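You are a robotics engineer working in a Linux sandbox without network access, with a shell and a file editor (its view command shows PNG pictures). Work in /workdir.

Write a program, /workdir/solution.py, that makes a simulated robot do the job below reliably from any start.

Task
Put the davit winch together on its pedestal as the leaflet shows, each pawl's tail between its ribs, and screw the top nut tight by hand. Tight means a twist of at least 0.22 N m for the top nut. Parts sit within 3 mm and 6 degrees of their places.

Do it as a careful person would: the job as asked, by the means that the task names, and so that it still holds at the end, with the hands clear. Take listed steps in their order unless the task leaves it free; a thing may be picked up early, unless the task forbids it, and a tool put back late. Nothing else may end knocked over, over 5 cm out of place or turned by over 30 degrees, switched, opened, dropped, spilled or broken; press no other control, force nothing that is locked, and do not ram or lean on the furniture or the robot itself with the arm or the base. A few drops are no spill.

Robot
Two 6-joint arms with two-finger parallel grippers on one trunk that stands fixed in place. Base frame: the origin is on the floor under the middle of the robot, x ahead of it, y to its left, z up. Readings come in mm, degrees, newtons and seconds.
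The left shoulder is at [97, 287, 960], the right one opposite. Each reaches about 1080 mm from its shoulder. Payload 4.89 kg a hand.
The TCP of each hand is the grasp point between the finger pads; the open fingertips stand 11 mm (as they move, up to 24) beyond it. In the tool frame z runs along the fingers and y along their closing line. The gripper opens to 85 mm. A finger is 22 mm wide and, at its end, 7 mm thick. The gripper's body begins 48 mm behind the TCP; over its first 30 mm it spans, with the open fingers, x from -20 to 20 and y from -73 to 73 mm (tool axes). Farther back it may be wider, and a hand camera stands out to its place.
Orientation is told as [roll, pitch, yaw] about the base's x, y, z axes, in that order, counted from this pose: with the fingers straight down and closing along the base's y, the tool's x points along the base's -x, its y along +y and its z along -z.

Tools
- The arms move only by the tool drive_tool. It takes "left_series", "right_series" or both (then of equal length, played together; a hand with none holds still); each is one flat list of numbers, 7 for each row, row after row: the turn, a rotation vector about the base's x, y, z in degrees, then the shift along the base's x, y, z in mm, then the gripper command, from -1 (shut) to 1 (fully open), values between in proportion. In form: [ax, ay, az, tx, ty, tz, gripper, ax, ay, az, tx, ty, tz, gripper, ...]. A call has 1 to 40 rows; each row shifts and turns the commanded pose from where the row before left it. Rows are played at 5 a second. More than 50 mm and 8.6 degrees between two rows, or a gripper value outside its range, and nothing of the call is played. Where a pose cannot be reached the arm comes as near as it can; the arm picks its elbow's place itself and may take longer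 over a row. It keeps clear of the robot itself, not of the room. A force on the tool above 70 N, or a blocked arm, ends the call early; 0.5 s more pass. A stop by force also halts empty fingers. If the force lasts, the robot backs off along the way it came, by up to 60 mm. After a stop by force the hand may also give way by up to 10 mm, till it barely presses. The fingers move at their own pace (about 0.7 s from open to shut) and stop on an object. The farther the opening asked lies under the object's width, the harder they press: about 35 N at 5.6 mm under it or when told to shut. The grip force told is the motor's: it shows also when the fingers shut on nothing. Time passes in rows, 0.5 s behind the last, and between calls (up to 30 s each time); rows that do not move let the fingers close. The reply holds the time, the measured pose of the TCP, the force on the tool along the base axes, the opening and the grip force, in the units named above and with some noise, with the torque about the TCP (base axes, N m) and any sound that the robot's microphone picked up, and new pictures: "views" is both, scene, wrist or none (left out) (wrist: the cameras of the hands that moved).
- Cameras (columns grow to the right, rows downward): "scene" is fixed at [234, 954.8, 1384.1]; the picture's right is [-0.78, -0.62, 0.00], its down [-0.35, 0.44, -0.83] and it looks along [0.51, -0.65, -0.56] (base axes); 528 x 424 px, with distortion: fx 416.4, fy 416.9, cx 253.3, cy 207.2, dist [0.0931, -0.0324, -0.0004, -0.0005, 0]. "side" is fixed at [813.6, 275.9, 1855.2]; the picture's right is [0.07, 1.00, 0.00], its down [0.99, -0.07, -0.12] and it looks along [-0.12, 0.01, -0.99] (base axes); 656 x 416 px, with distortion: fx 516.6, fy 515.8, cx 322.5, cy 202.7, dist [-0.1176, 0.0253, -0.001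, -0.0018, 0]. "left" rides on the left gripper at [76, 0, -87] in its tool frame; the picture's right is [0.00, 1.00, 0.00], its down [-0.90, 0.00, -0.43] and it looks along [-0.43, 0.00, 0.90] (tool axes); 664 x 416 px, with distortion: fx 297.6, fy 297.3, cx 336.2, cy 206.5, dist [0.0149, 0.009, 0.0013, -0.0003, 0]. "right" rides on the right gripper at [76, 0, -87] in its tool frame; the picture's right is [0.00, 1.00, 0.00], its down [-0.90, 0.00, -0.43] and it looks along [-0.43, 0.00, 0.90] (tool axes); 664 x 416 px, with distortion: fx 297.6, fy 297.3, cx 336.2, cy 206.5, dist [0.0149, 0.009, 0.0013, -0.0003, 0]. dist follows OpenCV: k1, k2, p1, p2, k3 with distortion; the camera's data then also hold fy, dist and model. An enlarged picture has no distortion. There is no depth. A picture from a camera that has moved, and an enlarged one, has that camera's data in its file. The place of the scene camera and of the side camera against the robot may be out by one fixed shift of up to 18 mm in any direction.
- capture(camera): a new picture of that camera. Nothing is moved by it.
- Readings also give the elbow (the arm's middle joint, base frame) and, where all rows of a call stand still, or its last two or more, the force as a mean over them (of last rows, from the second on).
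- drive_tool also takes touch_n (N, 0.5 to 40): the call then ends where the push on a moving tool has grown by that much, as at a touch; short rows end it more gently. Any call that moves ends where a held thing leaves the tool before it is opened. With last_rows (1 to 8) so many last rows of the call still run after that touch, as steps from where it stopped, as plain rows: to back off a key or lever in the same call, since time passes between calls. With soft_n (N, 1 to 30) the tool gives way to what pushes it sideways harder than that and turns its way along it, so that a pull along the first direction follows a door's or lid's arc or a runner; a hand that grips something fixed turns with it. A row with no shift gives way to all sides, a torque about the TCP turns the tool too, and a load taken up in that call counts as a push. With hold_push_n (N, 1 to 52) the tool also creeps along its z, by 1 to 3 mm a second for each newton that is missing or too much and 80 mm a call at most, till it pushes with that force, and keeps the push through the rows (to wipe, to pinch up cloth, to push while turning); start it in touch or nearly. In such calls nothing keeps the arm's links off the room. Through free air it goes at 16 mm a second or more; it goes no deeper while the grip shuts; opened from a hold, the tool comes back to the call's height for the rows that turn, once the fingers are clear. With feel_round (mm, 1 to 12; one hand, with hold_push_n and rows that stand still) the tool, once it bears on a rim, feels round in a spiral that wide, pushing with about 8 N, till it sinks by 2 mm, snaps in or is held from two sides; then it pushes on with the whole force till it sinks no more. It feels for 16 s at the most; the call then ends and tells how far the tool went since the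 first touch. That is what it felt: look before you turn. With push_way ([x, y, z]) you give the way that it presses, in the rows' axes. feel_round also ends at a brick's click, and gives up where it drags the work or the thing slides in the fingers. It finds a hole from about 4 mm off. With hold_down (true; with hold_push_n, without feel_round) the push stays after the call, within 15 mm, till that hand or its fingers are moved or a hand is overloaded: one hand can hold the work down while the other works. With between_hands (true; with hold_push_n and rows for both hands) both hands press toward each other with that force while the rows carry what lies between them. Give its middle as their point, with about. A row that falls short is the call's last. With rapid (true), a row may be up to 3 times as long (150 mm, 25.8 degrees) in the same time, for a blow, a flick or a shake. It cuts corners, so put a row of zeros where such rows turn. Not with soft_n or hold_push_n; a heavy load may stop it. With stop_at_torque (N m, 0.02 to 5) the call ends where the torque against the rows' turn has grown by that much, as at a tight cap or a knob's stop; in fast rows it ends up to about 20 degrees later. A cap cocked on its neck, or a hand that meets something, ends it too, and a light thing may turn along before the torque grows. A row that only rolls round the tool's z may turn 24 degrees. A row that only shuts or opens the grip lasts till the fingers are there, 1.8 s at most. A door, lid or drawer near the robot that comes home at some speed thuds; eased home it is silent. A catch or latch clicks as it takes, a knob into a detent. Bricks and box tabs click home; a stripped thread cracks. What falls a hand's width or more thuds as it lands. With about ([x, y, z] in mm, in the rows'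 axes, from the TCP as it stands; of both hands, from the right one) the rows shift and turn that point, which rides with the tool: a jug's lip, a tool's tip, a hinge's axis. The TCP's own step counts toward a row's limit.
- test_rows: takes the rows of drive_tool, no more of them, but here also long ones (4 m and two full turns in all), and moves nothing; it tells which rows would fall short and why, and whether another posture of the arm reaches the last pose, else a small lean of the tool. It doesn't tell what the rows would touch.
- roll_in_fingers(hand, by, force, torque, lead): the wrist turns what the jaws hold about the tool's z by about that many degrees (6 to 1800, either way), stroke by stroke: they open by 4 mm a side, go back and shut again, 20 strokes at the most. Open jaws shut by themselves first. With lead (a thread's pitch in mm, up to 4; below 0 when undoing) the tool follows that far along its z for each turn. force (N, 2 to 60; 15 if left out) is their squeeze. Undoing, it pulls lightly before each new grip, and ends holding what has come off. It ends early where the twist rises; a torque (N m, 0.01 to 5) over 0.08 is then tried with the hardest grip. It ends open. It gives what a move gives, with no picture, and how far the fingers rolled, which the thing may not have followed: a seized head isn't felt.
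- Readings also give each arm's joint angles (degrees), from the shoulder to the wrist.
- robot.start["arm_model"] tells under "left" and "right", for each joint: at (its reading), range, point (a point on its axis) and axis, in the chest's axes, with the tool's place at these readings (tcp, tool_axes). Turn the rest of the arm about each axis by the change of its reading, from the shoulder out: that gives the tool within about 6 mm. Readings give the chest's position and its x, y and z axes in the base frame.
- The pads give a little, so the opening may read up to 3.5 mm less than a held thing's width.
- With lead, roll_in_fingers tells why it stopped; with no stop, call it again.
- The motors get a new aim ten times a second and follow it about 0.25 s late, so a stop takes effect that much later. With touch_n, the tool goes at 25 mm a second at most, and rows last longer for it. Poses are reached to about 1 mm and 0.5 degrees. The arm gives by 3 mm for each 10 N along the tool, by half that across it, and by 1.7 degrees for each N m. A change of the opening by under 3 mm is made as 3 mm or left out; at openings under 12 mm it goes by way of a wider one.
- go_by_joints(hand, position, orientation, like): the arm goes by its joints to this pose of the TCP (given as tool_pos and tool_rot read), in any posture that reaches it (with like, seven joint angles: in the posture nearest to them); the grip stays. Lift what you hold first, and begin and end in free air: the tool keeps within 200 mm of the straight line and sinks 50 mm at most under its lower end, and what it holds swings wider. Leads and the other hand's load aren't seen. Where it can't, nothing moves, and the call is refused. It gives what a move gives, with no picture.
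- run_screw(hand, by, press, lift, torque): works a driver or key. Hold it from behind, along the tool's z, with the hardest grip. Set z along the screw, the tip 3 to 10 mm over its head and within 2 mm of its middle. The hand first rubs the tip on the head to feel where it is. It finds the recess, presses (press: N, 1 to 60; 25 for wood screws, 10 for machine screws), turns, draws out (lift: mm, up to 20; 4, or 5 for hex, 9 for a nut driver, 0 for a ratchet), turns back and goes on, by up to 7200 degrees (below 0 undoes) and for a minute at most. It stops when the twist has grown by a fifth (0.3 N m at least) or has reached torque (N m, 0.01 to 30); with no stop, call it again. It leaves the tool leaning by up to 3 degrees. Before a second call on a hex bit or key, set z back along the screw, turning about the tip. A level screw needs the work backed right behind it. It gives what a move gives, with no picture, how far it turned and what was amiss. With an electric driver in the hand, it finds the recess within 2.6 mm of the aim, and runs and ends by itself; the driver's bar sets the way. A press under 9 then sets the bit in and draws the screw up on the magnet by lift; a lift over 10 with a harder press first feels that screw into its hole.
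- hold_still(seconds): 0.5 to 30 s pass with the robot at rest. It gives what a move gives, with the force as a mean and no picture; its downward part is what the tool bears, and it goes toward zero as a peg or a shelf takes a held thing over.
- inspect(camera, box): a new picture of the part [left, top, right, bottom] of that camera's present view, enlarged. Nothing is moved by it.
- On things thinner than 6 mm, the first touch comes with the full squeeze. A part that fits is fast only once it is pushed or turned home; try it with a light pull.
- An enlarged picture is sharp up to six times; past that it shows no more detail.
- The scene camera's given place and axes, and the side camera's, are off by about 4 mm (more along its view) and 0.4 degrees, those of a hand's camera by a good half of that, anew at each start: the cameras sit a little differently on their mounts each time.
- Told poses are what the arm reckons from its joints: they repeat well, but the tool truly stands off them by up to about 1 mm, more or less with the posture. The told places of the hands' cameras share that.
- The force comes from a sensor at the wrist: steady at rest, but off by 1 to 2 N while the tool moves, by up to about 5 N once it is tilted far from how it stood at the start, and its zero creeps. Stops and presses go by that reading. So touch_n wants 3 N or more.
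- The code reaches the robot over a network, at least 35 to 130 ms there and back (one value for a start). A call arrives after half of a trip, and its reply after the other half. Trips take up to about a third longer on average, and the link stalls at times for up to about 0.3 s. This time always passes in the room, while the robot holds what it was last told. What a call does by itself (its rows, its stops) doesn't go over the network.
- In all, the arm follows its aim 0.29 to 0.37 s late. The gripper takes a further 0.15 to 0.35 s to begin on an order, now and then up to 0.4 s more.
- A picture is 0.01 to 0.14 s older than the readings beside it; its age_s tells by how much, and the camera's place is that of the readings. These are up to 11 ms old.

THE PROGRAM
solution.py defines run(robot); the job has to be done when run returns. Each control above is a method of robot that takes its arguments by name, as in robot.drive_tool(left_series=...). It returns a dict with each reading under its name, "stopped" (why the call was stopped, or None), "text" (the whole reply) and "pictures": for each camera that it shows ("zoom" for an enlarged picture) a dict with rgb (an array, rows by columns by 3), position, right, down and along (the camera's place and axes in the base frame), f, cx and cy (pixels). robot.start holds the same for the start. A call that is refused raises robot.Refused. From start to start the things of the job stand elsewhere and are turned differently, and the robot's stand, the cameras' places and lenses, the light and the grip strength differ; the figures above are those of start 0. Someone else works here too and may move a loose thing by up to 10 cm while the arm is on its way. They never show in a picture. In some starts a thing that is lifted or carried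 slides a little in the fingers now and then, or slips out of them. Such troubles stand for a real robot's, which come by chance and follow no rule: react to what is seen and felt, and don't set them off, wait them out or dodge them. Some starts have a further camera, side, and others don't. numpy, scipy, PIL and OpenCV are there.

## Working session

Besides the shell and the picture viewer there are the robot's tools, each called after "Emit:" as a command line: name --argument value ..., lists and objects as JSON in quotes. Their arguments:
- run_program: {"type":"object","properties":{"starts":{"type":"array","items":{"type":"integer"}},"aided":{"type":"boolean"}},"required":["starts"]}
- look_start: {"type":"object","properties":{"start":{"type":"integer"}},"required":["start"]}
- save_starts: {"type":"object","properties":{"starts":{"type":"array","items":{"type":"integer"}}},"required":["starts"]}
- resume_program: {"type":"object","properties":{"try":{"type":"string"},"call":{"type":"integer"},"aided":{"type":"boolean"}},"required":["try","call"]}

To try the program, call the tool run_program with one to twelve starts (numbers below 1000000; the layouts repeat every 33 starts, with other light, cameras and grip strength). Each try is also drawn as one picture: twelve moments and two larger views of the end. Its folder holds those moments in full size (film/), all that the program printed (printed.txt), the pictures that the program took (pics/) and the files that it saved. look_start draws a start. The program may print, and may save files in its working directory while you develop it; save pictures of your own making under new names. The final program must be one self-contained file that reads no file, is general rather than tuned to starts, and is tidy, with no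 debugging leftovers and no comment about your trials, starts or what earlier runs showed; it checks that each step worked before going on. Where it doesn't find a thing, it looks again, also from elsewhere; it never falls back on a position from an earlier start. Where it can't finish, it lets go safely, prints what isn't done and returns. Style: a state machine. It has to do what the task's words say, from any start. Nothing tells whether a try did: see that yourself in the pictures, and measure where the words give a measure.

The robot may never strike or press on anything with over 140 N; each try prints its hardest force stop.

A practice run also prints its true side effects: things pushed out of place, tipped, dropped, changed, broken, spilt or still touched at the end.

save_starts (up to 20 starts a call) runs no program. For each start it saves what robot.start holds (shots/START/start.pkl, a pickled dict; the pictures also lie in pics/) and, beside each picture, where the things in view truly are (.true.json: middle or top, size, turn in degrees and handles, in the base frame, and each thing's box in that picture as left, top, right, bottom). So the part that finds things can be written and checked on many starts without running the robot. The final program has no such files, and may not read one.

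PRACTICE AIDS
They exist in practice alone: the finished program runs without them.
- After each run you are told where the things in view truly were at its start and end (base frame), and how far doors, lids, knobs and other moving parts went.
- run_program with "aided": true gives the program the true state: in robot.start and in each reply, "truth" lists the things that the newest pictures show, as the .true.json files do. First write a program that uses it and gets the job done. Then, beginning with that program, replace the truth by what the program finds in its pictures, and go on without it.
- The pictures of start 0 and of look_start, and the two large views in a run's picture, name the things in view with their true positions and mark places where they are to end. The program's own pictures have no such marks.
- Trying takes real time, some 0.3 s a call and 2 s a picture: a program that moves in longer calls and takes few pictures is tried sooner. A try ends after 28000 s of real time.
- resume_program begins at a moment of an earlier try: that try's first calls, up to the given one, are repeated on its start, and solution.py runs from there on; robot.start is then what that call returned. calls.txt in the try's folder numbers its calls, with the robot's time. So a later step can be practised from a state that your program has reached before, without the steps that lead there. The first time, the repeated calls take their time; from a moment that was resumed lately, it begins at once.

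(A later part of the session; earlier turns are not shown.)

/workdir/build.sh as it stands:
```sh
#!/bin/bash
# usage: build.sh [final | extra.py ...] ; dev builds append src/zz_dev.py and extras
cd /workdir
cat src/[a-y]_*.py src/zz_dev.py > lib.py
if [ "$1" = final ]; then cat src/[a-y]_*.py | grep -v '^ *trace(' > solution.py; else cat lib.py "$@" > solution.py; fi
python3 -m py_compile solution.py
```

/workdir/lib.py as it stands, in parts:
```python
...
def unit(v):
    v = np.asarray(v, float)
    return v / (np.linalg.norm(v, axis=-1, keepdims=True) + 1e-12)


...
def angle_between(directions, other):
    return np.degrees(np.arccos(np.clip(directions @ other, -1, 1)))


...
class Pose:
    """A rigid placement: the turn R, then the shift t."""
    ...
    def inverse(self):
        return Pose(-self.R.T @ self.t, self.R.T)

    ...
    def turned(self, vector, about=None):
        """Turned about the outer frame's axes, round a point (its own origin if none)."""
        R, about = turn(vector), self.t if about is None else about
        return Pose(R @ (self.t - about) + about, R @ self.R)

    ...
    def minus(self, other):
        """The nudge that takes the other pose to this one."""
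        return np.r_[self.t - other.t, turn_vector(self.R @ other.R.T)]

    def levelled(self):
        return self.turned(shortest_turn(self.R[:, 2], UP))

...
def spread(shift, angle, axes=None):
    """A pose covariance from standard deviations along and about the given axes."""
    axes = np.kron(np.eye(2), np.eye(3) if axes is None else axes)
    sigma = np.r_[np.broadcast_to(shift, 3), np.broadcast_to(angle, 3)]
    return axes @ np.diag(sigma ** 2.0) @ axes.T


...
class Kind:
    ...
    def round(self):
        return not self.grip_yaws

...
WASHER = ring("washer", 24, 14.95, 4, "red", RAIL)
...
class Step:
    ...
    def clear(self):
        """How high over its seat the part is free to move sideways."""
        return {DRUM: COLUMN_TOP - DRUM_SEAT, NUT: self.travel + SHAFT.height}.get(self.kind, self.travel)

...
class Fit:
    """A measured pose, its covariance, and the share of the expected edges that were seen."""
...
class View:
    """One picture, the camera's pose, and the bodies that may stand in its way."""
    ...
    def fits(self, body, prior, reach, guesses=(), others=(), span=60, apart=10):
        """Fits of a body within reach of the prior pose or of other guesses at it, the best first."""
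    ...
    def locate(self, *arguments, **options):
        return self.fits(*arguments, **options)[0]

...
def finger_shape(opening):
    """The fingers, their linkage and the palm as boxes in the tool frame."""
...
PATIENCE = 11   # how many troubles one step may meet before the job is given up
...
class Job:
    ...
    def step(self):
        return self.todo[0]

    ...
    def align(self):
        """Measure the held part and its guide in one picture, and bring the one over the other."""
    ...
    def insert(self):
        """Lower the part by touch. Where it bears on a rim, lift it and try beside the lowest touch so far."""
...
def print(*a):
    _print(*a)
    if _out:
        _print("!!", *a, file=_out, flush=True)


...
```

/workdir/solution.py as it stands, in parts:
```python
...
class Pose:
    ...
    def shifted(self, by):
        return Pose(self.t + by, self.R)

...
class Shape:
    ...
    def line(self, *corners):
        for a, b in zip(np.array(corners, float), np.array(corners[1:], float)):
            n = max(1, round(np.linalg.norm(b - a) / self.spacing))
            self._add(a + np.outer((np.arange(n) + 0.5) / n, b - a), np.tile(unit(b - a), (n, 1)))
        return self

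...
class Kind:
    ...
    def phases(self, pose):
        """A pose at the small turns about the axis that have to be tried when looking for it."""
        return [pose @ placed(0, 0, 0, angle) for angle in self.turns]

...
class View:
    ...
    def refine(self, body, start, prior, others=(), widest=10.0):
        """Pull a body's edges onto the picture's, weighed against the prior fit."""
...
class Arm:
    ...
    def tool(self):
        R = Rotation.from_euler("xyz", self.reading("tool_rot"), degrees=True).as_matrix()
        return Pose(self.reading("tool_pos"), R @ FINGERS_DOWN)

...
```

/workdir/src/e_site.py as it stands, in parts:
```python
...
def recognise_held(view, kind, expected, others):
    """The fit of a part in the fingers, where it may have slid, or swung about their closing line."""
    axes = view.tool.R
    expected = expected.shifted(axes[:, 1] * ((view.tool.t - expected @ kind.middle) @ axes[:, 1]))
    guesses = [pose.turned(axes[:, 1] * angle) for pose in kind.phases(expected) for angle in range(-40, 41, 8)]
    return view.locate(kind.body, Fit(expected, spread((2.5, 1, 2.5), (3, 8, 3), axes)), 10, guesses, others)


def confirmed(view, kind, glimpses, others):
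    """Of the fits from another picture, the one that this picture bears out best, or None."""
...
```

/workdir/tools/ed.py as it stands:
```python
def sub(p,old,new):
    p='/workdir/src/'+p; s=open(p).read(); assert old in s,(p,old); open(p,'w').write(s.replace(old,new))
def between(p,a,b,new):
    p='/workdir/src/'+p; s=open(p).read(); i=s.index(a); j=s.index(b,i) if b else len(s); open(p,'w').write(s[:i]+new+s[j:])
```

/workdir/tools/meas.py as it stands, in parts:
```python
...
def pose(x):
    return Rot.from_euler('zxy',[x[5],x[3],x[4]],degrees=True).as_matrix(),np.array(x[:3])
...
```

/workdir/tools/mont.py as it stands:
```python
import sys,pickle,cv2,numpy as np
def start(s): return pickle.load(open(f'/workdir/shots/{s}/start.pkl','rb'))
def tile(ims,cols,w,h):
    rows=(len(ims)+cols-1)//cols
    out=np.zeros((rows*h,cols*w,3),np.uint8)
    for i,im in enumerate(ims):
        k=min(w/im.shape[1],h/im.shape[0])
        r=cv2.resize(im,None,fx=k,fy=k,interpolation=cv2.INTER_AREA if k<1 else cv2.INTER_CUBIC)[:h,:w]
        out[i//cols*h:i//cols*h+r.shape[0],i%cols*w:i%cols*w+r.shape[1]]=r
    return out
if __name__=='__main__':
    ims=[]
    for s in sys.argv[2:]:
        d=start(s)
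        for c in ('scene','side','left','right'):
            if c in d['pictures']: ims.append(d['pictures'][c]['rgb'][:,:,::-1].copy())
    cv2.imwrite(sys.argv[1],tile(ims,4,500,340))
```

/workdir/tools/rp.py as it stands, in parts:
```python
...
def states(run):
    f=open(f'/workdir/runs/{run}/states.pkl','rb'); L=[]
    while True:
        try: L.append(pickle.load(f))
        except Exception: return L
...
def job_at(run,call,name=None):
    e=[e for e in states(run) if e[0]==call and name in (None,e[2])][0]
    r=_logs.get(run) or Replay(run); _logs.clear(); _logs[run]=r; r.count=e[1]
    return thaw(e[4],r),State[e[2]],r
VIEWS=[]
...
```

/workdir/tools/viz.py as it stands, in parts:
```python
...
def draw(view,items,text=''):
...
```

Emit:
run_program --starts '[200,204,205,206,207,217]'

```text
start 200: the program ran to its end; ended at 962 s after 414 calls; force stops 0; side effects: none; picture: runs/041_start200/film.png
truly, at the start (base frame, mm): winch pedestal middle [795.0, 203.0, 794.0], turned -82.0 degrees; gear bush middle [710.0, 55.0, 742.0], turned -90.0 degrees; winch gear middle [770.0, 55.0, 740.0], turned -90.0 degrees; winch pawl middle [710.0, -57.0, 740.0], turned -90.0 degrees; roller bearing middle [845.0, 50.0, 744.0], turned -90.0 degrees; thrust washer middle [923.0, 50.0, 743.0], turned -90.0 degrees; gear bush middle [716.0, 84.0, 742.0], turned -123.0 degrees; winch gear middle [676.0, -2.0, 739.0], turned -113.0 degrees; winch pawl middle [692.0, -118.0, 740.0], turned -4.0 degrees; roller bearing middle [845.0, -25.0, 744.0], turned -90.0 degrees; thrust washer middle [923.0, -30.0, 743.0], turned -90.0 degrees; bearing spacer middle [775.0, -77.0, 742.0], turned -90.0 degrees; winch drum middle [933.0, 556.0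, 779.0], turned -36.0 degrees; lower jaw middle [905.0, 380.0, 745.0], turned -90.0 degrees; stripper ring middle [679.0, 422.0, 736.0], turned 12.0 degrees; upper jaw middle [754.0, 544.0, 744.0], turned 138.0 degrees
truly, at the end (base frame, mm): winch pedestal middle [795.0, 203.0, 794.0], turned -82.0 degrees; gear bush middle [800.0, 170.0, 755.0], turned 112.0 degrees; winch gear middle [801.0, 170.0, 754.0], turned 76.0 degrees; winch pawl middle [833.0, 209.0, 753.0], turned -82.0 degrees; roller bearing middle [795.0, 203.0, 781.0], turned -83.0 degrees; thrust washer middle [796.0, 204.0, 843.0], turned -85.0 degrees; gear bush middle [790.0, 237.0, 755.0], turned 70.0 degrees; winch gear middle [790.0, 237.0, 753.0], turned -22.0 degrees; winch pawl middle [758.0, 197.0, 753.0], turned 99.0 degrees; roller bearing middle [795.0, 203.0, 817.0], turned -84.0 degrees; thrust washer middle [795.0, 203.0, 769.0], turned -65.0 degrees; bearing spacer middle [795.0, 203.0, 799.0], turned -78.0 degrees; winch drum middle [795.0, 204.0, 795.0], turned -62.0 degrees; lower jaw middle [795.0, 204.0, 825.0], turned -104.0 degrees; stripper ring middle [795.0, 203.0, 831.0], turned -17.0 degrees; upper jaw middle [796.0, 203.0, 837.0], turned 99.0 degrees
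The top nut bears a twist of 0.54 N m.
The winch is together and its top nut is tight.

start 204: the program ran to its end; ended at 1069 s after 460 calls; force stops 0; side effects: none; picture: runs/041_start204/film.png
truly, at the start (base frame, mm): winch pedestal middle [774.0, -51.0, 794.0], turned -96.0 degrees; gear bush middle [660.0, -195.0, 742.0], turned -90.0 degrees; winch gear middle [720.0, -195.0, 740.0], turned -90.0 degrees; winch pawl middle [660.0, -307.0, 740.0], turned -90.0 degrees; roller bearing middle [795.0, -200.0, 744.0], turned -90.0 degrees; thrust washer middle [873.0, -200.0, 743.0], turned -90.0 degrees; gear bush middle [675.0, -166.0, 742.0], turned -120.0 degrees; winch gear middle [720.0, -260.0, 740.0], turned -90.0 degrees; winch pawl middle [660.0, -377.0, 740.0], turned -90.0 degrees; roller bearing middle [795.0, -275.0, 744.0], turned -90.0 degrees; thrust washer middle [873.0, -280.0, 743.0], turned -90.0 degrees; bearing spacer middle [725.0, -327.0, 742.0], turned -90.0 degrees; winch drum middle [874.0, 315.0, 779.0], turned -176.0 degrees; lower jaw middle [855.0, 130.0, 745.0], turned -90.0 degrees; stripper ring middle [639.0, 134.0, 739.0], turned 49.0 degrees; upper jaw middle [695.0, 283.0, 744.0], turned -90.0 degrees
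truly, at the end (base frame, mm): winch pedestal middle [774.0, -51.0, 794.0], turned -96.0 degrees; gear bush middle [770.0, -85.0, 755.0], turned 126.0 degrees; winch gear middle [777.0, -16.0, 754.0], turned -74.0 degrees; winch pawl middle [812.0, -53.0, 753.0], turned -96.0 degrees; roller bearing middle [774.0, -51.0, 781.0], turned -98.0 degrees; thrust washer middle [774.0, -51.0, 844.0], turned -85.0 degrees; gear bush middle [778.0, -17.0, 755.0], turned -108.0 degrees; winch gear middle [771.0, -85.0, 754.0], turned -126.0 degrees; winch pawl middle [736.0, -48.0, 753.0], turned 85.0 degrees; roller bearing middle [774.0, -51.0, 817.0], turned -84.0 degrees; thrust washer middle [774.0, -51.0, 769.0], turned -66.0 degrees; bearing spacer middle [774.0, -50.0, 799.0], turned -84.0 degrees; winch drum middle [774.0, -51.0, 795.0], turned 158.0 degrees; lower jaw middle [774.0, -51.0, 825.0], turned -148.0 degrees; stripper ring middle [774.0, -51.0, 831.0], turned 22.0 degrees; upper jaw middle [775.0, -51.0, 837.0], turned -144.0 degrees
ALIGN: the right arm was stopped: stopped in row 7 (right hand): the held thing left the tool; the commanded pose is now the measured one
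ALIGN: the right arm was stopped: stopped in row 28 (right hand): the held thing left the tool; the commanded pose is now the measured one
The top nut bears a twist of 0.46 N m.
The winch is together and its top nut is tight.

start 205: the program ran to its end; ended at 1060 s after 431 calls; force stops 0; side effects: none; picture: runs/041_start205/film.png
truly, at the start (base frame, mm): winch pedestal middle [838.0, -88.0, 794.0], turned -97.0 degrees; gear bush middle [710.0, -245.0, 742.0], turned -90.0 degrees; winch gear middle [672.0, -239.0, 737.0], turned -92.0 degrees; winch pawl middle [697.0, -372.0, 740.0], turned 110.0 degrees; roller bearing middle [845.0, -250.0, 744.0], turned -90.0 degrees; thrust washer middle [923.0, -250.0, 743.0], turned -90.0 degrees; gear bush middle [689.0, -297.0, 742.0], turned 92.0 degrees; winch gear middle [770.0, -310.0, 740.0], turned -90.0 degrees; winch pawl middle [710.0, -427.0, 740.0], turned -90.0 degrees; roller bearing middle [810.0, -528.0, 735.0], turned 87.0 degrees; thrust washer middle [923.0, -330.0, 743.0], turned -90.0 degrees; bearing spacer middle [775.0, -377.0, 742.0], turned -90.0 degrees; winch drum middle [926.0, 210.0, 780.0], turned 155.0 degrees; lower jaw middle [905.0, 80.0, 745.0], turned -90.0 degrees; stripper ring middle [672.0, 24.0, 733.0], turned 2.0 degrees; upper jaw middle [733.0, 187.0, 744.0], turned 141.0 degrees
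truly, at the end (base frame, mm): winch pedestal middle [838.0, -88.0, 794.0], turned -97.0 degrees; gear bush middle [842.0, -54.0, 755.0], turned -178.0 degrees; winch gear middle [842.0, -54.0, 753.0], turned -28.0 degrees; winch pawl middle [876.0, -91.0, 753.0], turned -97.0 degrees; roller bearing middle [837.0, -87.0, 781.0], turned -87.0 degrees; thrust washer middle [838.0, -88.0, 843.0], turned -87.0 degrees; gear bush middle [834.0, -122.0, 755.0], turned -111.0 degrees; winch gear middle [834.0, -122.0, 754.0], turned 75.0 degrees; winch pawl middle [800.0, -84.0, 753.0], turned 84.0 degrees; roller bearing middle [837.0, -87.0, 817.0], turned -33.0 degrees; thrust washer middle [838.0, -87.0, 769.0], turned -80.0 degrees; bearing spacer middle [837.0, -88.0, 799.0], turned -114.0 degrees; winch drum middle [838.0, -88.0, 795.0], turned 135.0 degrees; lower jaw middle [837.0, -88.0, 825.0], turned -77.0 degrees; stripper ring middle [838.0, -88.0, 831.0], turned -11.0 degrees; upper jaw middle [838.0, -88.0, 837.0], turned 111.0 degrees
ALIGN: the right arm was stopped: stopped in row 5 (right hand): the held thing left the tool; the commanded pose is now the measured one
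The top nut bears a twist of 0.55 N m.
The winch is together and its top nut is tight.

start 206: the program ran to its end; ended at 965 s after 424 calls; force stops 0; side effects: none; picture: runs/041_start206/film.png
truly, at the start (base frame, mm): winch pedestal middle [778.0, -57.0, 794.0], turned -89.0 degrees; gear bush middle [660.0, -195.0, 742.0], turned -90.0 degrees; winch gear middle [720.0, -195.0, 740.0], turned -90.0 degrees; winch pawl middle [660.0, -307.0, 740.0], turned -90.0 degrees; roller bearing middle [795.0, -200.0, 744.0], turned -90.0 degrees; thrust washer middle [873.0, -200.0, 743.0], turned -90.0 degrees; gear bush middle [660.0, -245.0, 742.0], turned -90.0 degrees; winch gear middle [720.0, -260.0, 740.0], turned -90.0 degrees; winch pawl middle [660.0, -377.0, 740.0], turned -90.0 degrees; roller bearing middle [795.0, -275.0, 744.0], turned -90.0 degrees; thrust washer middle [873.0, -280.0, 743.0], turned -90.0 degrees; bearing spacer middle [725.0, -327.0, 742.0], turned -90.0 degrees; winch drum middle [902.0, 342.0, 777.0], turned -83.0 degrees; lower jaw middle [871.0, 203.0, 742.0], turned 125.0 degrees; stripper ring middle [694.0, 192.0, 740.0], turned 173.0 degrees; upper jaw middle [695.0, 283.0, 744.0], turned -90.0 degrees
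truly, at the end (base frame, mm): winch pedestal middle [778.0, -57.0, 794.0], turned -89.0 degrees; gear bush middle [777.0, -22.0, 755.0], turned -79.0 degrees; winch gear middle [778.0, -22.0, 754.0], turned -67.0 degrees; winch pawl middle [740.0, -58.0, 753.0], turned 91.0 degrees; roller bearing middle [778.0, -56.0, 817.0], turned -89.0 degrees; thrust washer middle [777.0, -57.0, 843.0], turned -91.0 degrees; gear bush middle [778.0, -91.0, 755.0], turned 120.0 degrees; winch gear middle [779.0, -91.0, 754.0], turned 113.0 degrees; winch pawl middle [816.0, -55.0, 753.0], turned -89.0 degrees; roller bearing middle [778.0, -57.0, 781.0], turned -91.0 degrees; thrust washer middle [778.0, -57.0, 769.0], turned -79.0 degrees; bearing spacer middle [778.0, -56.0, 799.0], turned -120.0 degrees; winch drum middle [778.0, -57.0, 795.0], turned -115.0 degrees; lower jaw middle [778.0, -57.0, 825.0], turned 32.0 degrees; stripper ring middle [778.0, -57.0, 831.0], turned 144.0 degrees; upper jaw middle [778.0, -56.0, 837.0], turned -161.0 degrees
The top nut bears a twist of 0.67 N m.
The winch is together and its top nut is tight.

start 207: the program ran to its end; ended at 1143 s after 500 calls; force stops 0; side effects: none; picture: runs/041_start207/film.png
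truly, at the start (base frame, mm): winch pedestal middle [834.0, 123.0, 794.0], turned -87.0 degrees; gear bush middle [710.0, -45.0, 742.0], turned -90.0 degrees; winch gear middle [770.0, -45.0, 740.0], turned -90.0 degrees; winch pawl middle [710.0, -157.0, 740.0], turned -90.0 degrees; roller bearing middle [845.0, -50.0, 744.0], turned -90.0 degrees; thrust washer middle [923.0, -50.0, 743.0], turned -90.0 degrees; gear bush middle [710.0, -95.0, 742.0], turned -90.0 degrees; winch gear middle [770.0, -110.0, 740.0], turned -90.0 degrees; winch pawl middle [710.0, -227.0, 740.0], turned -90.0 degrees; roller bearing middle [845.0, -125.0, 744.0], turned -90.0 degrees; thrust washer middle [923.0, -130.0, 743.0], turned -90.0 degrees; bearing spacer middle [775.0, -177.0, 742.0], turned -90.0 degrees; winch drum middle [899.0, 424.0, 780.0], turned -85.0 degrees; lower jaw middle [905.0, 280.0, 745.0], turned -90.0 degrees; stripper ring middle [673.0, 223.0, 733.0], turned 49.0 degrees; upper jaw middle [745.0, 433.0, 744.0], turned -90.0 degrees
truly, at the end (base frame, mm): winch pedestal middle [834.0, 123.0, 794.0], turned -87.0 degrees; gear bush middle [832.0, 157.0, 755.0], turned 137.0 degrees; winch gear middle [832.0, 157.0, 754.0], turned -57.0 degrees; winch pawl middle [873.0, 126.0, 753.0], turned -87.0 degrees; roller bearing middle [835.0, 123.0, 781.0], turned -71.0 degrees; thrust washer middle [835.0, 123.0, 843.0], turned -78.0 degrees; gear bush middle [836.0, 89.0, 755.0], turned -63.0 degrees; winch gear middle [837.0, 89.0, 754.0], turned -109.0 degrees; winch pawl middle [797.0, 120.0, 753.0], turned 94.0 degrees; roller bearing middle [835.0, 123.0, 817.0], turned -77.0 degrees; thrust washer middle [835.0, 123.0, 769.0], turned -106.0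 degrees; bearing spacer middle [834.0, 123.0, 799.0], turned -45.0 degrees; winch drum middle [834.0, 123.0, 795.0], turned -118.0 degrees; lower jaw middle [835.0, 123.0, 825.0], turned -105.0 degrees; stripper ring middle [834.0, 123.0, 831.0], turned 38.0 degrees; upper jaw middle [834.0, 124.0, 837.0], turned -121.0 degrees
GRASP: the gear isn't in the fingers
INSPECT: the gear isn't where it was
ALIGN: the washer has swung in the fingers
ALIGN: the washer has swung in the fingers
ALIGN: the washer has swung in the fingers
ALIGN: the washer has swung in the fingers
ALIGN: the washer has swung in the fingers
ALIGN: the washer has swung in the fingers
ALIGN: the washer has swung in the fingers
ALIGN: the washer has swung in the fingers
The top nut bears a twist of 0.63 N m.
The winch is together and its top nut is tight.

start 217: the program ran to its end; ended at 977 s after 419 calls; force stops 0; side effects: none; picture: runs/041_start217/film.png
truly, at the start (base frame, mm): winch pedestal middle [783.0, -43.0, 794.0], turned -94.0 degrees; gear bush middle [660.0, -195.0, 742.0], turned -90.0 degrees; winch gear middle [701.0, -159.0, 738.0], turned -4.0 degrees; winch pawl middle [660.0, -307.0, 740.0], turned -90.0 degrees; roller bearing middle [795.0, -200.0, 744.0], turned -90.0 degrees; thrust washer middle [873.0, -200.0, 743.0], turned -90.0 degrees; gear bush middle [660.0, -245.0, 742.0], turned -90.0 degrees; winch gear middle [720.0, -260.0, 740.0], turned -90.0 degrees; winch pawl middle [660.0, -377.0, 740.0], turned -90.0 degrees; roller bearing middle [698.0, -473.0, 735.0], turned 86.0 degrees; thrust washer middle [873.0, -280.0, 743.0], turned -90.0 degrees; bearing spacer middle [725.0, -327.0, 742.0], turned -90.0 degrees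; winch drum middle [903.0, 281.0, 780.0], turned -66.0 degrees; lower jaw middle [855.0, 130.0, 745.0], turned -90.0 degrees; stripper ring middle [651.0, 135.0, 740.0], turned -67.0 degrees; upper jaw middle [717.0, 312.0, 741.0], turned -85.0 degrees
truly, at the end (base frame, mm): winch pedestal middle [783.0, -43.0, 794.0], turned -94.0 degrees; gear bush middle [786.0, -8.0, 755.0], turned 139.0 degrees; winch gear middle [785.0, -8.0, 753.0], turned 156.0 degrees; winch pawl middle [821.0, -44.0, 753.0], turned -93.0 degrees; roller bearing middle [783.0, -42.0, 781.0], turned -84.0 degrees; thrust washer middle [783.0, -42.0, 843.0], turned -84.0 degrees; gear bush middle [781.0, -77.0, 755.0], turned -177.0 degrees; winch gear middle [781.0, -77.0, 754.0], turned -146.0 degrees; winch pawl middle [745.0, -41.0, 753.0], turned 87.0 degrees; roller bearing middle [783.0, -42.0, 817.0], turned 112.0 degrees; thrust washer middle [783.0, -42.0, 769.0], turned -49.0 degrees; bearing spacer middle [783.0, -42.0, 799.0], turned -70.0 degrees; winch drum middle [783.0, -42.0, 795.0], turned -99.0 degrees; lower jaw middle [783.0, -42.0, 825.0], turned -147.0 degrees; stripper ring middle [783.0, -42.0, 831.0], turned -83.0 degrees; upper jaw middle [783.0, -42.0, 837.0], turned 147.0 degrees
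The top nut bears a twist of 0.67 N m.
The winch is together and its top nut is tight.
```

```bash
cd /workdir
ls runs/041_start207; ls runs/041_start207/pics | tr '\n' ' ' | cut -c1-2500; sed -n '195,275p' runs/041_start207/calls.txt | cut -c1-110 | awk '{printf "%s | ", $0} END{print ""}' | cut -c1-5000
```

```text
calls.txt
film
film.png
pics
printed.txt
solution.py
000_left.json 000_left.png 000_right.json 000_right.png 000_scene.json 000_scene.png 000_side.json 000_side.png 004_zoom.json 004_zoom.png 007_zoom.json 007_zoom.png 009_zoom.json 009_zoom.png 012_zoom.json 012_zoom.png 014_zoom.json 014_zoom.png 017_zoom.json 017_zoom.png 022_zoom.json 022_zoom.png 024_zoom.json 024_zoom.png 027_zoom.json 027_zoom.png 029_zoom.json 029_zoom.png 032_zoom.json 032_zoom.png 034_zoom.json 034_zoom.png 037_zoom.json 037_zoom.png 039_zoom.json 039_zoom.png 042_zoom.json 042_zoom.png 046_zoom.json 046_zoom.png 049_zoom.json 049_zoom.png 051_zoom.json 051_zoom.png 054_zoom.json 054_zoom.png 057_zoom.json 057_zoom.png 060_zoom.json 060_zoom.png 068_zoom.json 068_zoom.png 082_zoom.json 082_zoom.png 086_zoom.json 086_zoom.png 091_zoom.json 091_zoom.png 097_zoom.json 097_zoom.png 108_zoom.json 108_zoom.png 110_zoom.json 110_zoom.png 114_zoom.json 114_zoom.png 119_zoom.json 119_zoom.png 122_zoom.json 122_zoom.png 126_zoom.json 126_zoom.png 128_zoom.json 128_zoom.png 132_zoom.json 132_zoom.png 135_zoom.json 135_zoom.png 141_zoom.json 141_zoom.png 161_zoom.json 161_zoom.png 164_zoom.json 164_zoom.png 168_zoom.json 168_zoom.png 173_zoom.json 173_zoom.png 185_zoom.json 185_zoom.png 187_zoom.json 187_zoom.png 191_zoom.json 191_zoom.png 196_zoom.json 196_zoom.png 204_zoom.json 204_zoom.png 206_zoom.json 206_zoom.png 211_zoom.json 211_zoom.png 216_zoom.json 216_zoom.png 225_zoom.json 225_zoom.png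 228_zoom.json 228_zoom.png 232_zoom.json 232_zoom.png 237_zoom.json 237_zoom.png 245_zoom.json 245_zoom.png 248_zoom.json 248_zoom.png 251_zoom.json 251_zoom.png 257_zoom.json 257_zoom.png 264_zoom.json 264_zoom.png 266_zoom.json 266_zoom.png 270_zoom.json 270_zoom.png 275_zoom.json 275_zoom.png 284_zoom.json 284_zoom.png 286_zoom.json 286_zoom.png 289_zoom.json 289_zoom.png 295_zoom.json 295_zoom.png 303_zoom.json 303_zoom.png 305_zoom.json 305_zoom.png 308_zoom.json 308_zoom.png 313_zoom.json 313_zoom.png 322_zoom.json 322_zoom.png 324_zoom.json 324_zoom.png 327_zoom.json 327_zoom.png 334_zoom.json 334_zoom.png 344_zoom.json 344_zoom.png 346_zoom.json 346_zoom.png 349_zoom.json 349_zoom.png 354_zoom.json 354_zoom.png 362_zoom.json 362_zoom.png 364_zoom.json 364_zoom.png 367_zoom.json 367_zoom.png 373_zoom.json 373_zoom.png 383_zoom.json 383_zoom.png 386_zoom.json 386_zoom.png 389_zoom.json 389_zoom.png 394_zoom.json 394_zoom.png 396_zoom.json 396_zoom.png 398_zoom.json 398_zoom.png 405_zoom.json 405_zoom.png 408_zoom.json 408_zoom.png 413_zoom.jso
195 488.9 s drive_tool | 196 490.8 s drive_tool | 197 492.3 s drive_tool | 198 495.6 s drive_tool | 199 495.8 s inspect | 200 497.3 s drive_tool | 201 498.4 s drive_tool | 202 505.1 s drive_tool | 203 506.8 s drive_tool | 204 508.5 s drive_tool | 205 511.3 s drive_tool | 206 511.4 s inspect | 207 520.4 s drive_tool | 208 526.0 s drive_tool | 209 526.1 s inspect | 210 529.5 s drive_tool | 211 534.6 s drive_tool | 212 534.7 s inspect | 213 539.2 s drive_tool | 214 541.2 s drive_tool | 215 542.7 s drive_tool | 216 545.4 s drive_tool | 217 545.5 s inspect | 218 547.0 s drive_tool | 219 548.2 s drive_tool | 220 554.7 s drive_tool | 221 556.4 s drive_tool | 222 558.1 s drive_tool | 223 560.6 s drive_tool | 224 560.7 s inspect | 225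 565.4 s drive_tool | 226 565.5 s inspect | 227 569.1 s drive_tool | 228 572.5 s drive_tool | 229 572.6 s inspect | 230 577.7 s drive_tool | 231 580.0 s drive_tool | 232 581.5 s drive_tool | 233 585.1 s drive_tool | 234 585.2 s inspect | 235 586.8 s drive_tool | 236 587.9 s drive_tool | 237 589.2 s drive_tool | 238 595.1 s drive_tool | 239 596.8 s drive_tool | 240 598.6 s drive_tool | 241 601.1 s drive_tool | 242 601.2 s inspect | 243 604.9 s drive_tool | 244 605.0 s inspect | 245 607.6 s drive_tool | 246 610.0 s drive_tool | 247 610.1 s inspect | 248 612.7 s drive_tool | 249 616.2 s drive_tool | 250 618.6 s drive_tool | 251 620.1 s drive_tool | 252 623.2 s drive_tool | 253 623.4 s inspect | 254 625.3 s drive_tool | 255 626.4 s drive_tool | 256 631.7 s drive_tool | 257 633.3 s drive_tool | 258 635.0 s drive_tool | 259 638.0 s drive_tool | 260 638.1 s inspect | 261 641.7 s drive_tool | 262 641.8 s inspect | 263 644.7 s drive_tool | 264 646.9 s drive_tool | 265 647.0 s inspect | 266 651.4 s drive_tool | 267 653.9 s drive_tool | 268 655.6 s drive_tool | 269 659.1 s drive_tool | 270 659.2 s inspect | 271 660.9 s drive_tool | 272 664.2 s drive_tool | 273 665.3 s drive_tool | 274 671.1 s drive_tool | 275 673.2 s drive_tool | 
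```

```bash
cd /workdir && python3 - <<'E'
import cv2,glob,numpy as np,os
F=sorted(glob.glob('runs/041_start207/pics/*_zoom.png')); F=[f for f in F if 384<=int(os.path.basename(f)[:3])<=445]
ims=[]
for f in F[:16]:
    im=cv2.resize(cv2.imread(f),(400,250)); cv2.putText(im,os.path.basename(f)[:3],(4,20),0,0.7,(0,255,255),2); ims.append(im)
while len(ims)%4: ims.append(ims[0]*0)
cv2.imwrite('v/a.png',np.vstack([np.hstack(ims[i:i+4]) for i in range(0,len(ims),4)]))
E
```

```text
(no output)
```

View /workdir/v/a.png

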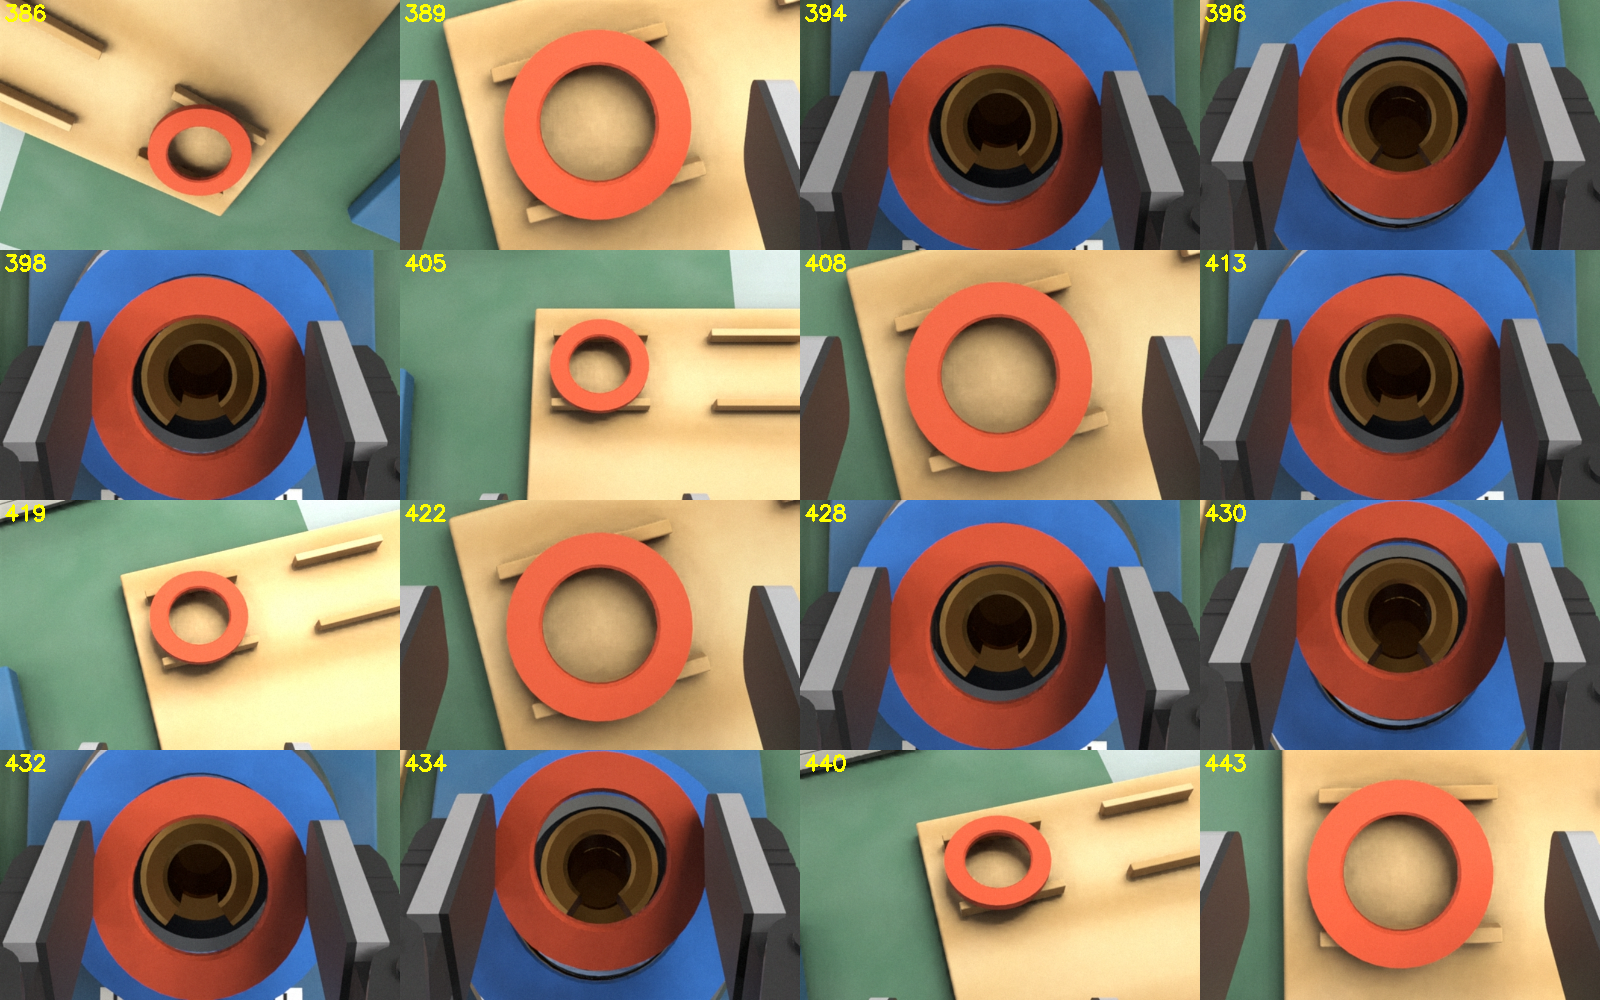

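```bash
cd /workdir && ./build.sh && cp keep/final_a.py solution.py && cat runs/041_start207/pics/394_zoom.json | cut -c1-600; echo; cat > tools/t21.py <<'E'
import sys,json; sys.path.insert(0,'/workdir/tools')
from viz import *
import lib
def load(n):
    p=json.load(open(f'/workdir/runs/041_start207/pics/{n:03d}_zoom.json')); p['rgb']=cv2.imread(f'/workdir/runs/041_start207/pics/{n:03d}_zoom.png')[...,::-1]
    v=View(p); right=np.array([0,1.,0]); along=unit([-0.43,0,0.9]); mount=Pose((76,0,-87),np.array([right,np.cross(along,right),along]).T)
    v.tool=v.pose@mount.inverse(); v.screens=[(finger_shape(47),v.tool)]; return v
ims=[]
for n in (394,396,398,413,428,430,432,434):
    v=load(n); T=v.tool
    if n==394:
        e=Pose(T@(0,0,14),np.eye(3)); f=v.locate(WASHER.body,Fit(e,spread(10,1)),15); f=v.locate(WASHER.body,Fit(f.pose,spread(10,0.2)),4); H=T.inverse()@f.pose.levelled()
    e=T@H; axes=T.R
    guesses=[e.turned(axes[:,1]*a) for a in range(-40,41,8)]
    F=v.fits(WASHER.body,Fit(e,spread((2.5,1,2.5),(3,8,3),axes)),10,guesses)
    print(n,'sight',round(float(angle_between(unit(e.t-v.pose.t),-e.R[:,2])),1),[(round(float(f.support),2),round(float(f.pose.minus(e)[3:]@axes[:,1]),1),round(float((axes[:,1]@f.cov[3:,3:]@axes[:,1])**.5),1)) for f in F])
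    if n in(394,396): ims+= [draw(v,[(WASHER.body,F[0].pose,[])],str(n)),draw(v,[(WASHER.body,e,[])],'exp')]
cv2.imwrite('/workdir/v/a.png',tile(ims,2,800,500))
E
python3 tools/t21.py
```

```text
{"position": [852.4, 125.6, 1009.7], "right": [0.0508, -0.9987, -0.0038], "down": [-0.9953, -0.0503, -0.0824], "along": [0.082, 0.0079, -0.9966], "f": 960.9, "cx": 340.4, "cy": -11.2, "age_s": 0.044}

394 sight 9.0 [(0.69, -19.6, 1.0), (0.68, -18.1, 1.1), (0.68, -18.1, 1.1), (0.63, -22.9, 0.9), (0.5, 11.7, 0.8), (0.36, 25.2, 0.7)]
396 sight 9.0 [(0.85, 0.7, 0.8), (0.84, 0.7, 0.8), (0.84, 0.7, 0.8), (0.67, -19.9, 0.9), (0.4, -34.5, 0.8), (0.35, 27.5, 0.5)]
398 sight 9.0 [(0.68, -19.9, 0.9), (0.67, -18.2, 1.1), (0.67, -18.2, 1.1), (0.6, -22.6, 1.0), (0.48, 11.9, 0.9), (0.34, 29.6, 0.5)]
413 sight 9.0 [(0.7, -19.9, 0.9), (0.7, -19.9, 0.9), (0.7, -19.9, 0.9), (0.57, -22.4, 1.0), (0.52, 8.8, 1.0), (0.35, 27.6, 0.6)]
428 sight 9.0 [(0.69, -19.7, 0.8), (0.69, -19.7, 0.8), (0.69, -19.7, 0.8), (0.54, 10.9, 0.8), (0.36, 27.1, 0.6), (0.35, -37.4, 0.8)]
430 sight 9.0 [(0.83, 1.3, 0.8), (0.83, 1.3, 0.8), (0.83, 1.3, 0.8), (0.65, -20.0, 0.9), (0.38, -35.3, 0.9), (0.3, 27.4, 0.6)]
432 sight 9.0 [(0.71, -19.1, 1.0), (0.71, -19.0, 1.0), (0.71, -19.0, 1.0), (0.65, 3.9, 0.9), (0.55, -27.8, 0.8), (0.4, 24.2, 0.6)]
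434 sight 9.0 [(0.85, 1.3, 0.8), (0.85, 1.3, 0.8), (0.85, 1.3, 0.8), (0.67, -19.4, 0.9), (0.39, -34.6, 0.8), (0.32, 27.3, 0.6)]
```

View /workdir/v/a.png

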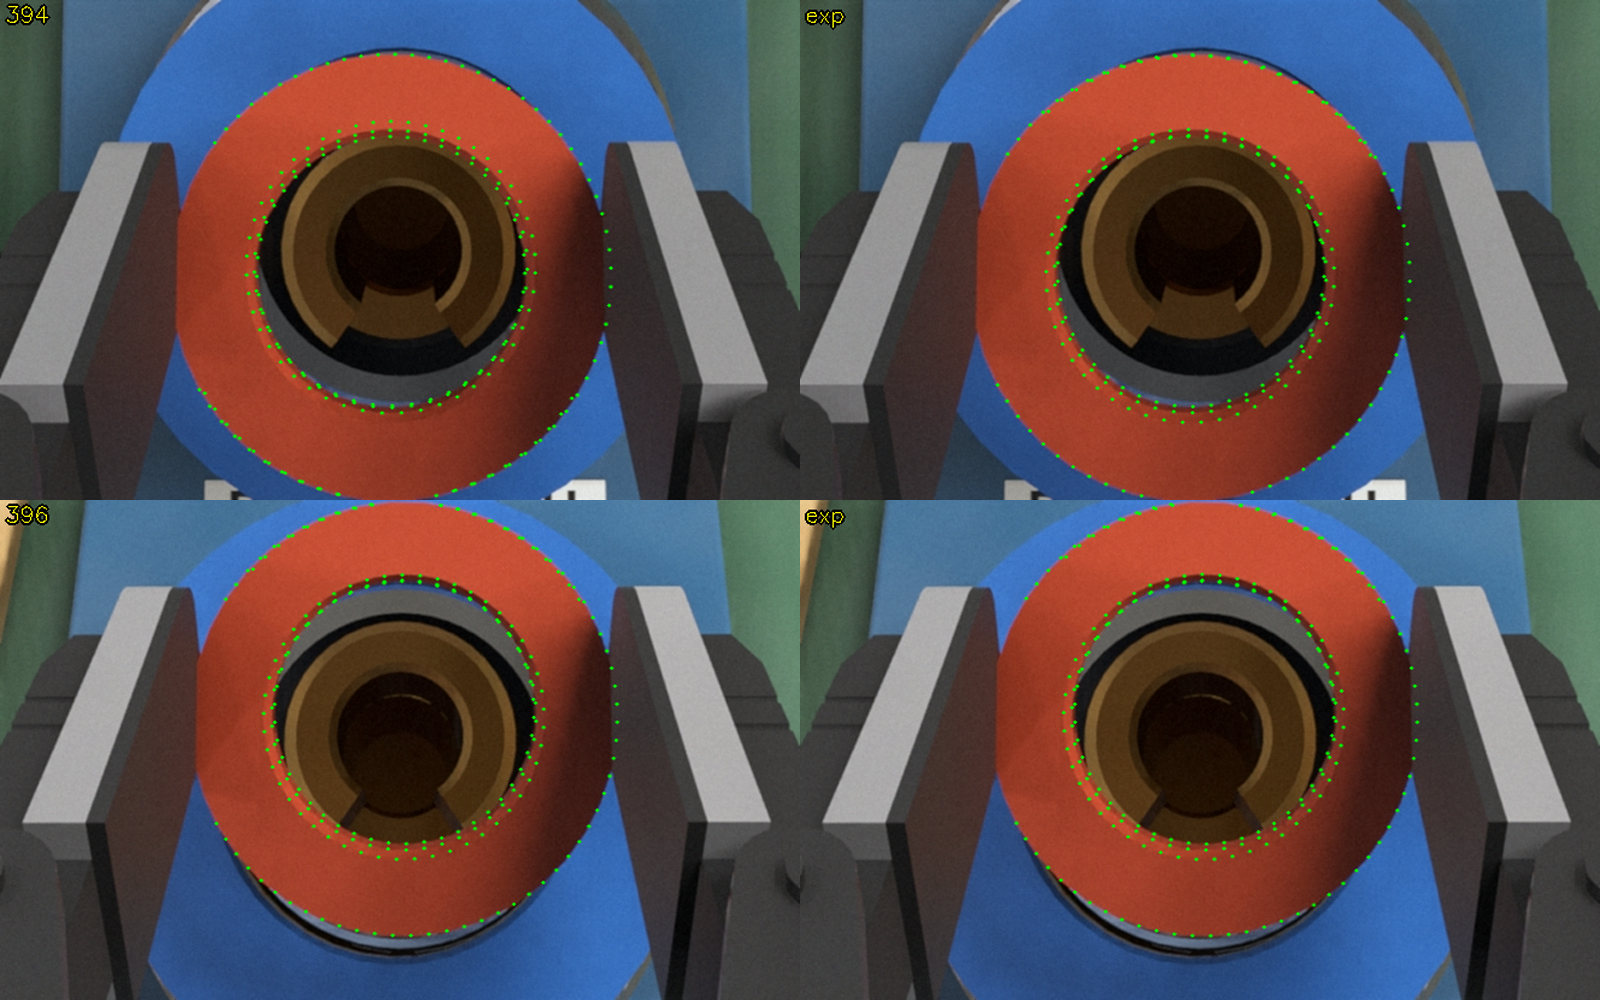

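```bash
cd /workdir && cat > /tmp/e6.py <<'E'
import sys; sys.path.insert(0,'/workdir/tools')
from ed import *
between('e_site.py','def recognise_held(','def confirmed(','''def recognise_held(view, kind, expected, others):
    """The fit of a part in the fingers, where it may have slid, or swung about their closing line.

    A flat ring looks much the same tipped towards the camera or away, so in doubt it hasn't swung.
    """
    axes = view.tool.R
    expected = expected.shifted(axes[:, 1] * ((view.tool.t - expected @ kind.middle) @ axes[:, 1]))
    prior = Fit(expected, spread((2.5, 1, 2.5), (3, 8, 3), axes))
    guesses = [pose.turned(axes[:, 1] * angle) for pose in kind.phases(expected) for angle in range(-40, 41, 8)]
    unswung = view.locate(kind.body, Fit(expected, spread(2.5, (0.3, 0.3, 8))), 3, kind.phases(expected), others, 200)
    fits = view.fits(kind.body, prior, 10, guesses, others) + [view.refine(kind.body, unswung.pose, prior, others, 4)]
    return max(fits, key=lambda fit: fit.support - 0.004 * angle_between(fit.pose.R[:, 2], expected.R[:, 2]))


''')
E
python3 /tmp/e6.py; ./build.sh && cp keep/final_a.py solution.py; cat >> tools/t21.py <<'E'
rng=np.random.default_rng(0)
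for n in (394,396,398,413,428,430,432,434):
    v=load(n); T=v.tool; out=[]
    for swing in (0,0,0,-19,19):
        e=(T@H).shifted(rng.normal(size=3)*0.7).turned(T.R[:,1]*swing)
        f=recognise_held(v,WASHER,e,[]); out.append((swing,round(float(f.support),2),round(float(f.pose.minus(T@H)[3:]@T.R[:,1]),1)))
    print(n,out)
E
python3 tools/t21.py | tail -8
```

```text
394 [(0, 0.84, 0.2), (0, 0.84, 0.2), (0, 0.84, 0.1), (-19, 0.84, -0.4), (19, 0.85, 0.8)]
396 [(0, 0.85, 0.6), (0, 0.84, 0.8), (0, 0.85, 0.8), (-19, 0.85, 0.4), (19, 0.84, 1.1)]
398 [(0, 0.85, 0.2), (0, 0.85, 0.2), (0, 0.85, 0.2), (-19, 0.85, -0.3), (19, 0.86, 0.8)]
413 [(0, 0.84, 1.3), (0, 0.83, 1.2), (0, 0.84, 1.2), (-19, 0.84, 0.7), (19, 0.6, 4.3)]
428 [(0, 0.86, 1.0), (0, 0.85, 1.0), (0, 0.86, 1.0), (-19, 0.86, 0.7), (19, 0.85, 1.4)]
430 [(0, 0.83, 1.3), (0, 0.83, 1.3), (0, 0.84, 1.2), (-19, 0.83, 0.9), (19, 0.83, 1.6)]
432 [(0, 0.88, 0.8), (0, 0.89, 0.9), (0, 0.88, 0.8), (-19, 0.88, 0.4), (19, 0.88, 1.3)]
434 [(0, 0.85, 1.3), (0, 0.85, 1.3), (0, 0.85, 1.3), (-19, 0.85, 1.1), (19, 0.85, 1.6)]
```

```bash
cd /workdir && for r in runs/03[5789]* runs/040*; do [ -f $r/trace.txt ] && awk -v r=$r '/left the tool/{f=1} f&&/RECOVER/{k=$4" "$5} f&&/ at \[/{print r,k,$0; f=0}' $r/trace.txt; done | sed 's/  */ /g'; grep -l relay runs/03[5789]*/trace.txt runs/040*/trace.txt; cat > tools/t22.py <<'E'
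import sys; sys.path.insert(0,'/workdir/tools')
from rp import *
import lib
lib.trace=lambda *a:None
class Got(BaseException): pass
new=lib.recognise_held
def old(view,kind,expected,others):
    axes=view.tool.R
    expected=expected.shifted(axes[:,1]*((view.tool.t-expected@kind.middle)@axes[:,1]))
    guesses=[pose.turned(axes[:,1]*angle) for pose in kind.phases(expected) for angle in range(-40,41,8)]
    return view.locate(kind.body,Fit(expected,spread((2.5,1,2.5),(3,8,3),axes)),10,guesses,others)
def both(*a): raise Got(old(*a),new(*a),a[2])
lib.recognise_held=both
for run in sys.argv[1:]:
    n=0
    for e in states(run):
        if e[2]!='ALIGN': continue
        job,st,r=job_at(run,e[0],'ALIGN')
        try: job.align()
        except Got as g:
            a,b,x=g.args; d=b.pose.minus(a.pose); n+=1
            sw=lambda f: round(float(angle_between(f.pose.R[:,2],x.R[:,2])),1)
            if np.linalg.norm(d[:2])>0.2 or np.linalg.norm(d[3:5])>1.2 or sw(b)>3: print(run,e[0],job.step.kind.name,d,round(float(a.support),2),round(float(b.support),2),'swing',sw(a),sw(b))
        except (Diverged,Trouble): pass
        VIEWS.clear()
    print(run,n)
E
(OMP_NUM_THREADS=1 timeout 250 python3 tools/t22.py 038_start148 038_start104 040_start126 040_start127 > /tmp/a1.txt 2>&1 & OMP_NUM_THREADS=1 timeout 250 python3 tools/t22.py 039_start121 039_start123 040_start130 038_start145 > /tmp/a2.txt 2>&1; wait); cat /tmp/a1.txt /tmp/a2.txt | cut -c1-160
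```

```text
runs/035_start78 gear at [-148.27 -316.44 6.28] tilt 21.29
runs/037_start113 gear at [ -49.7 -214.55 10.23] tilt 0.27
runs/037_start115 bearing at [ 24.9 -154.69 9.6 ] tilt 0.19
runs/037_start115 bearing at [ 24.85 -154.82 9.72] tilt 0.22
runs/038_start145 washer at [ 93.53 -91.13 0.61] tilt 0.08
runs/038_start145 feeder arm at [ 35.33 -230.7 15.83] tilt 12.90
runs/038_start99 stripper ring at [-89.56 158.32 9.32] tilt 0.18
runs/039_start121 gear at [ -34.9 -139.56 10.59] tilt 0.25
runs/039_start123 washer at [ 103.09 -232.31 15.53] tilt 0.25
runs/040_start126 washer at [ 96.84 -234.44 17.16] tilt 0.37
runs/040_start127 shaft at [ -30.38 -349.24 58.91] tilt 0.04
runs/040_start127 shaft at [ -30.01 -349.71 58.68] tilt 0.16
runs/037_start117/trace.txt
runs/038_start102/trace.txt
runs/038_start104/trace.txt
runs/038_start148/trace.txt
runs/040_start126/trace.txt
runs/040_start130/trace.txt
038_start148 288 lower jaw [0. 0. 0. 0. 0. 0.] 0.93 0.93 swing 6.5 6.5
038_start148 19
038_start104 137 pawl [0. 0. 0. 0. 0. 0.] 0.9 0.9 swing 4.8 4.8
038_start104 19
040_start126 18
040_start127 18
039_start121 18
039_start123 18
040_start130 18
038_start145 18
```

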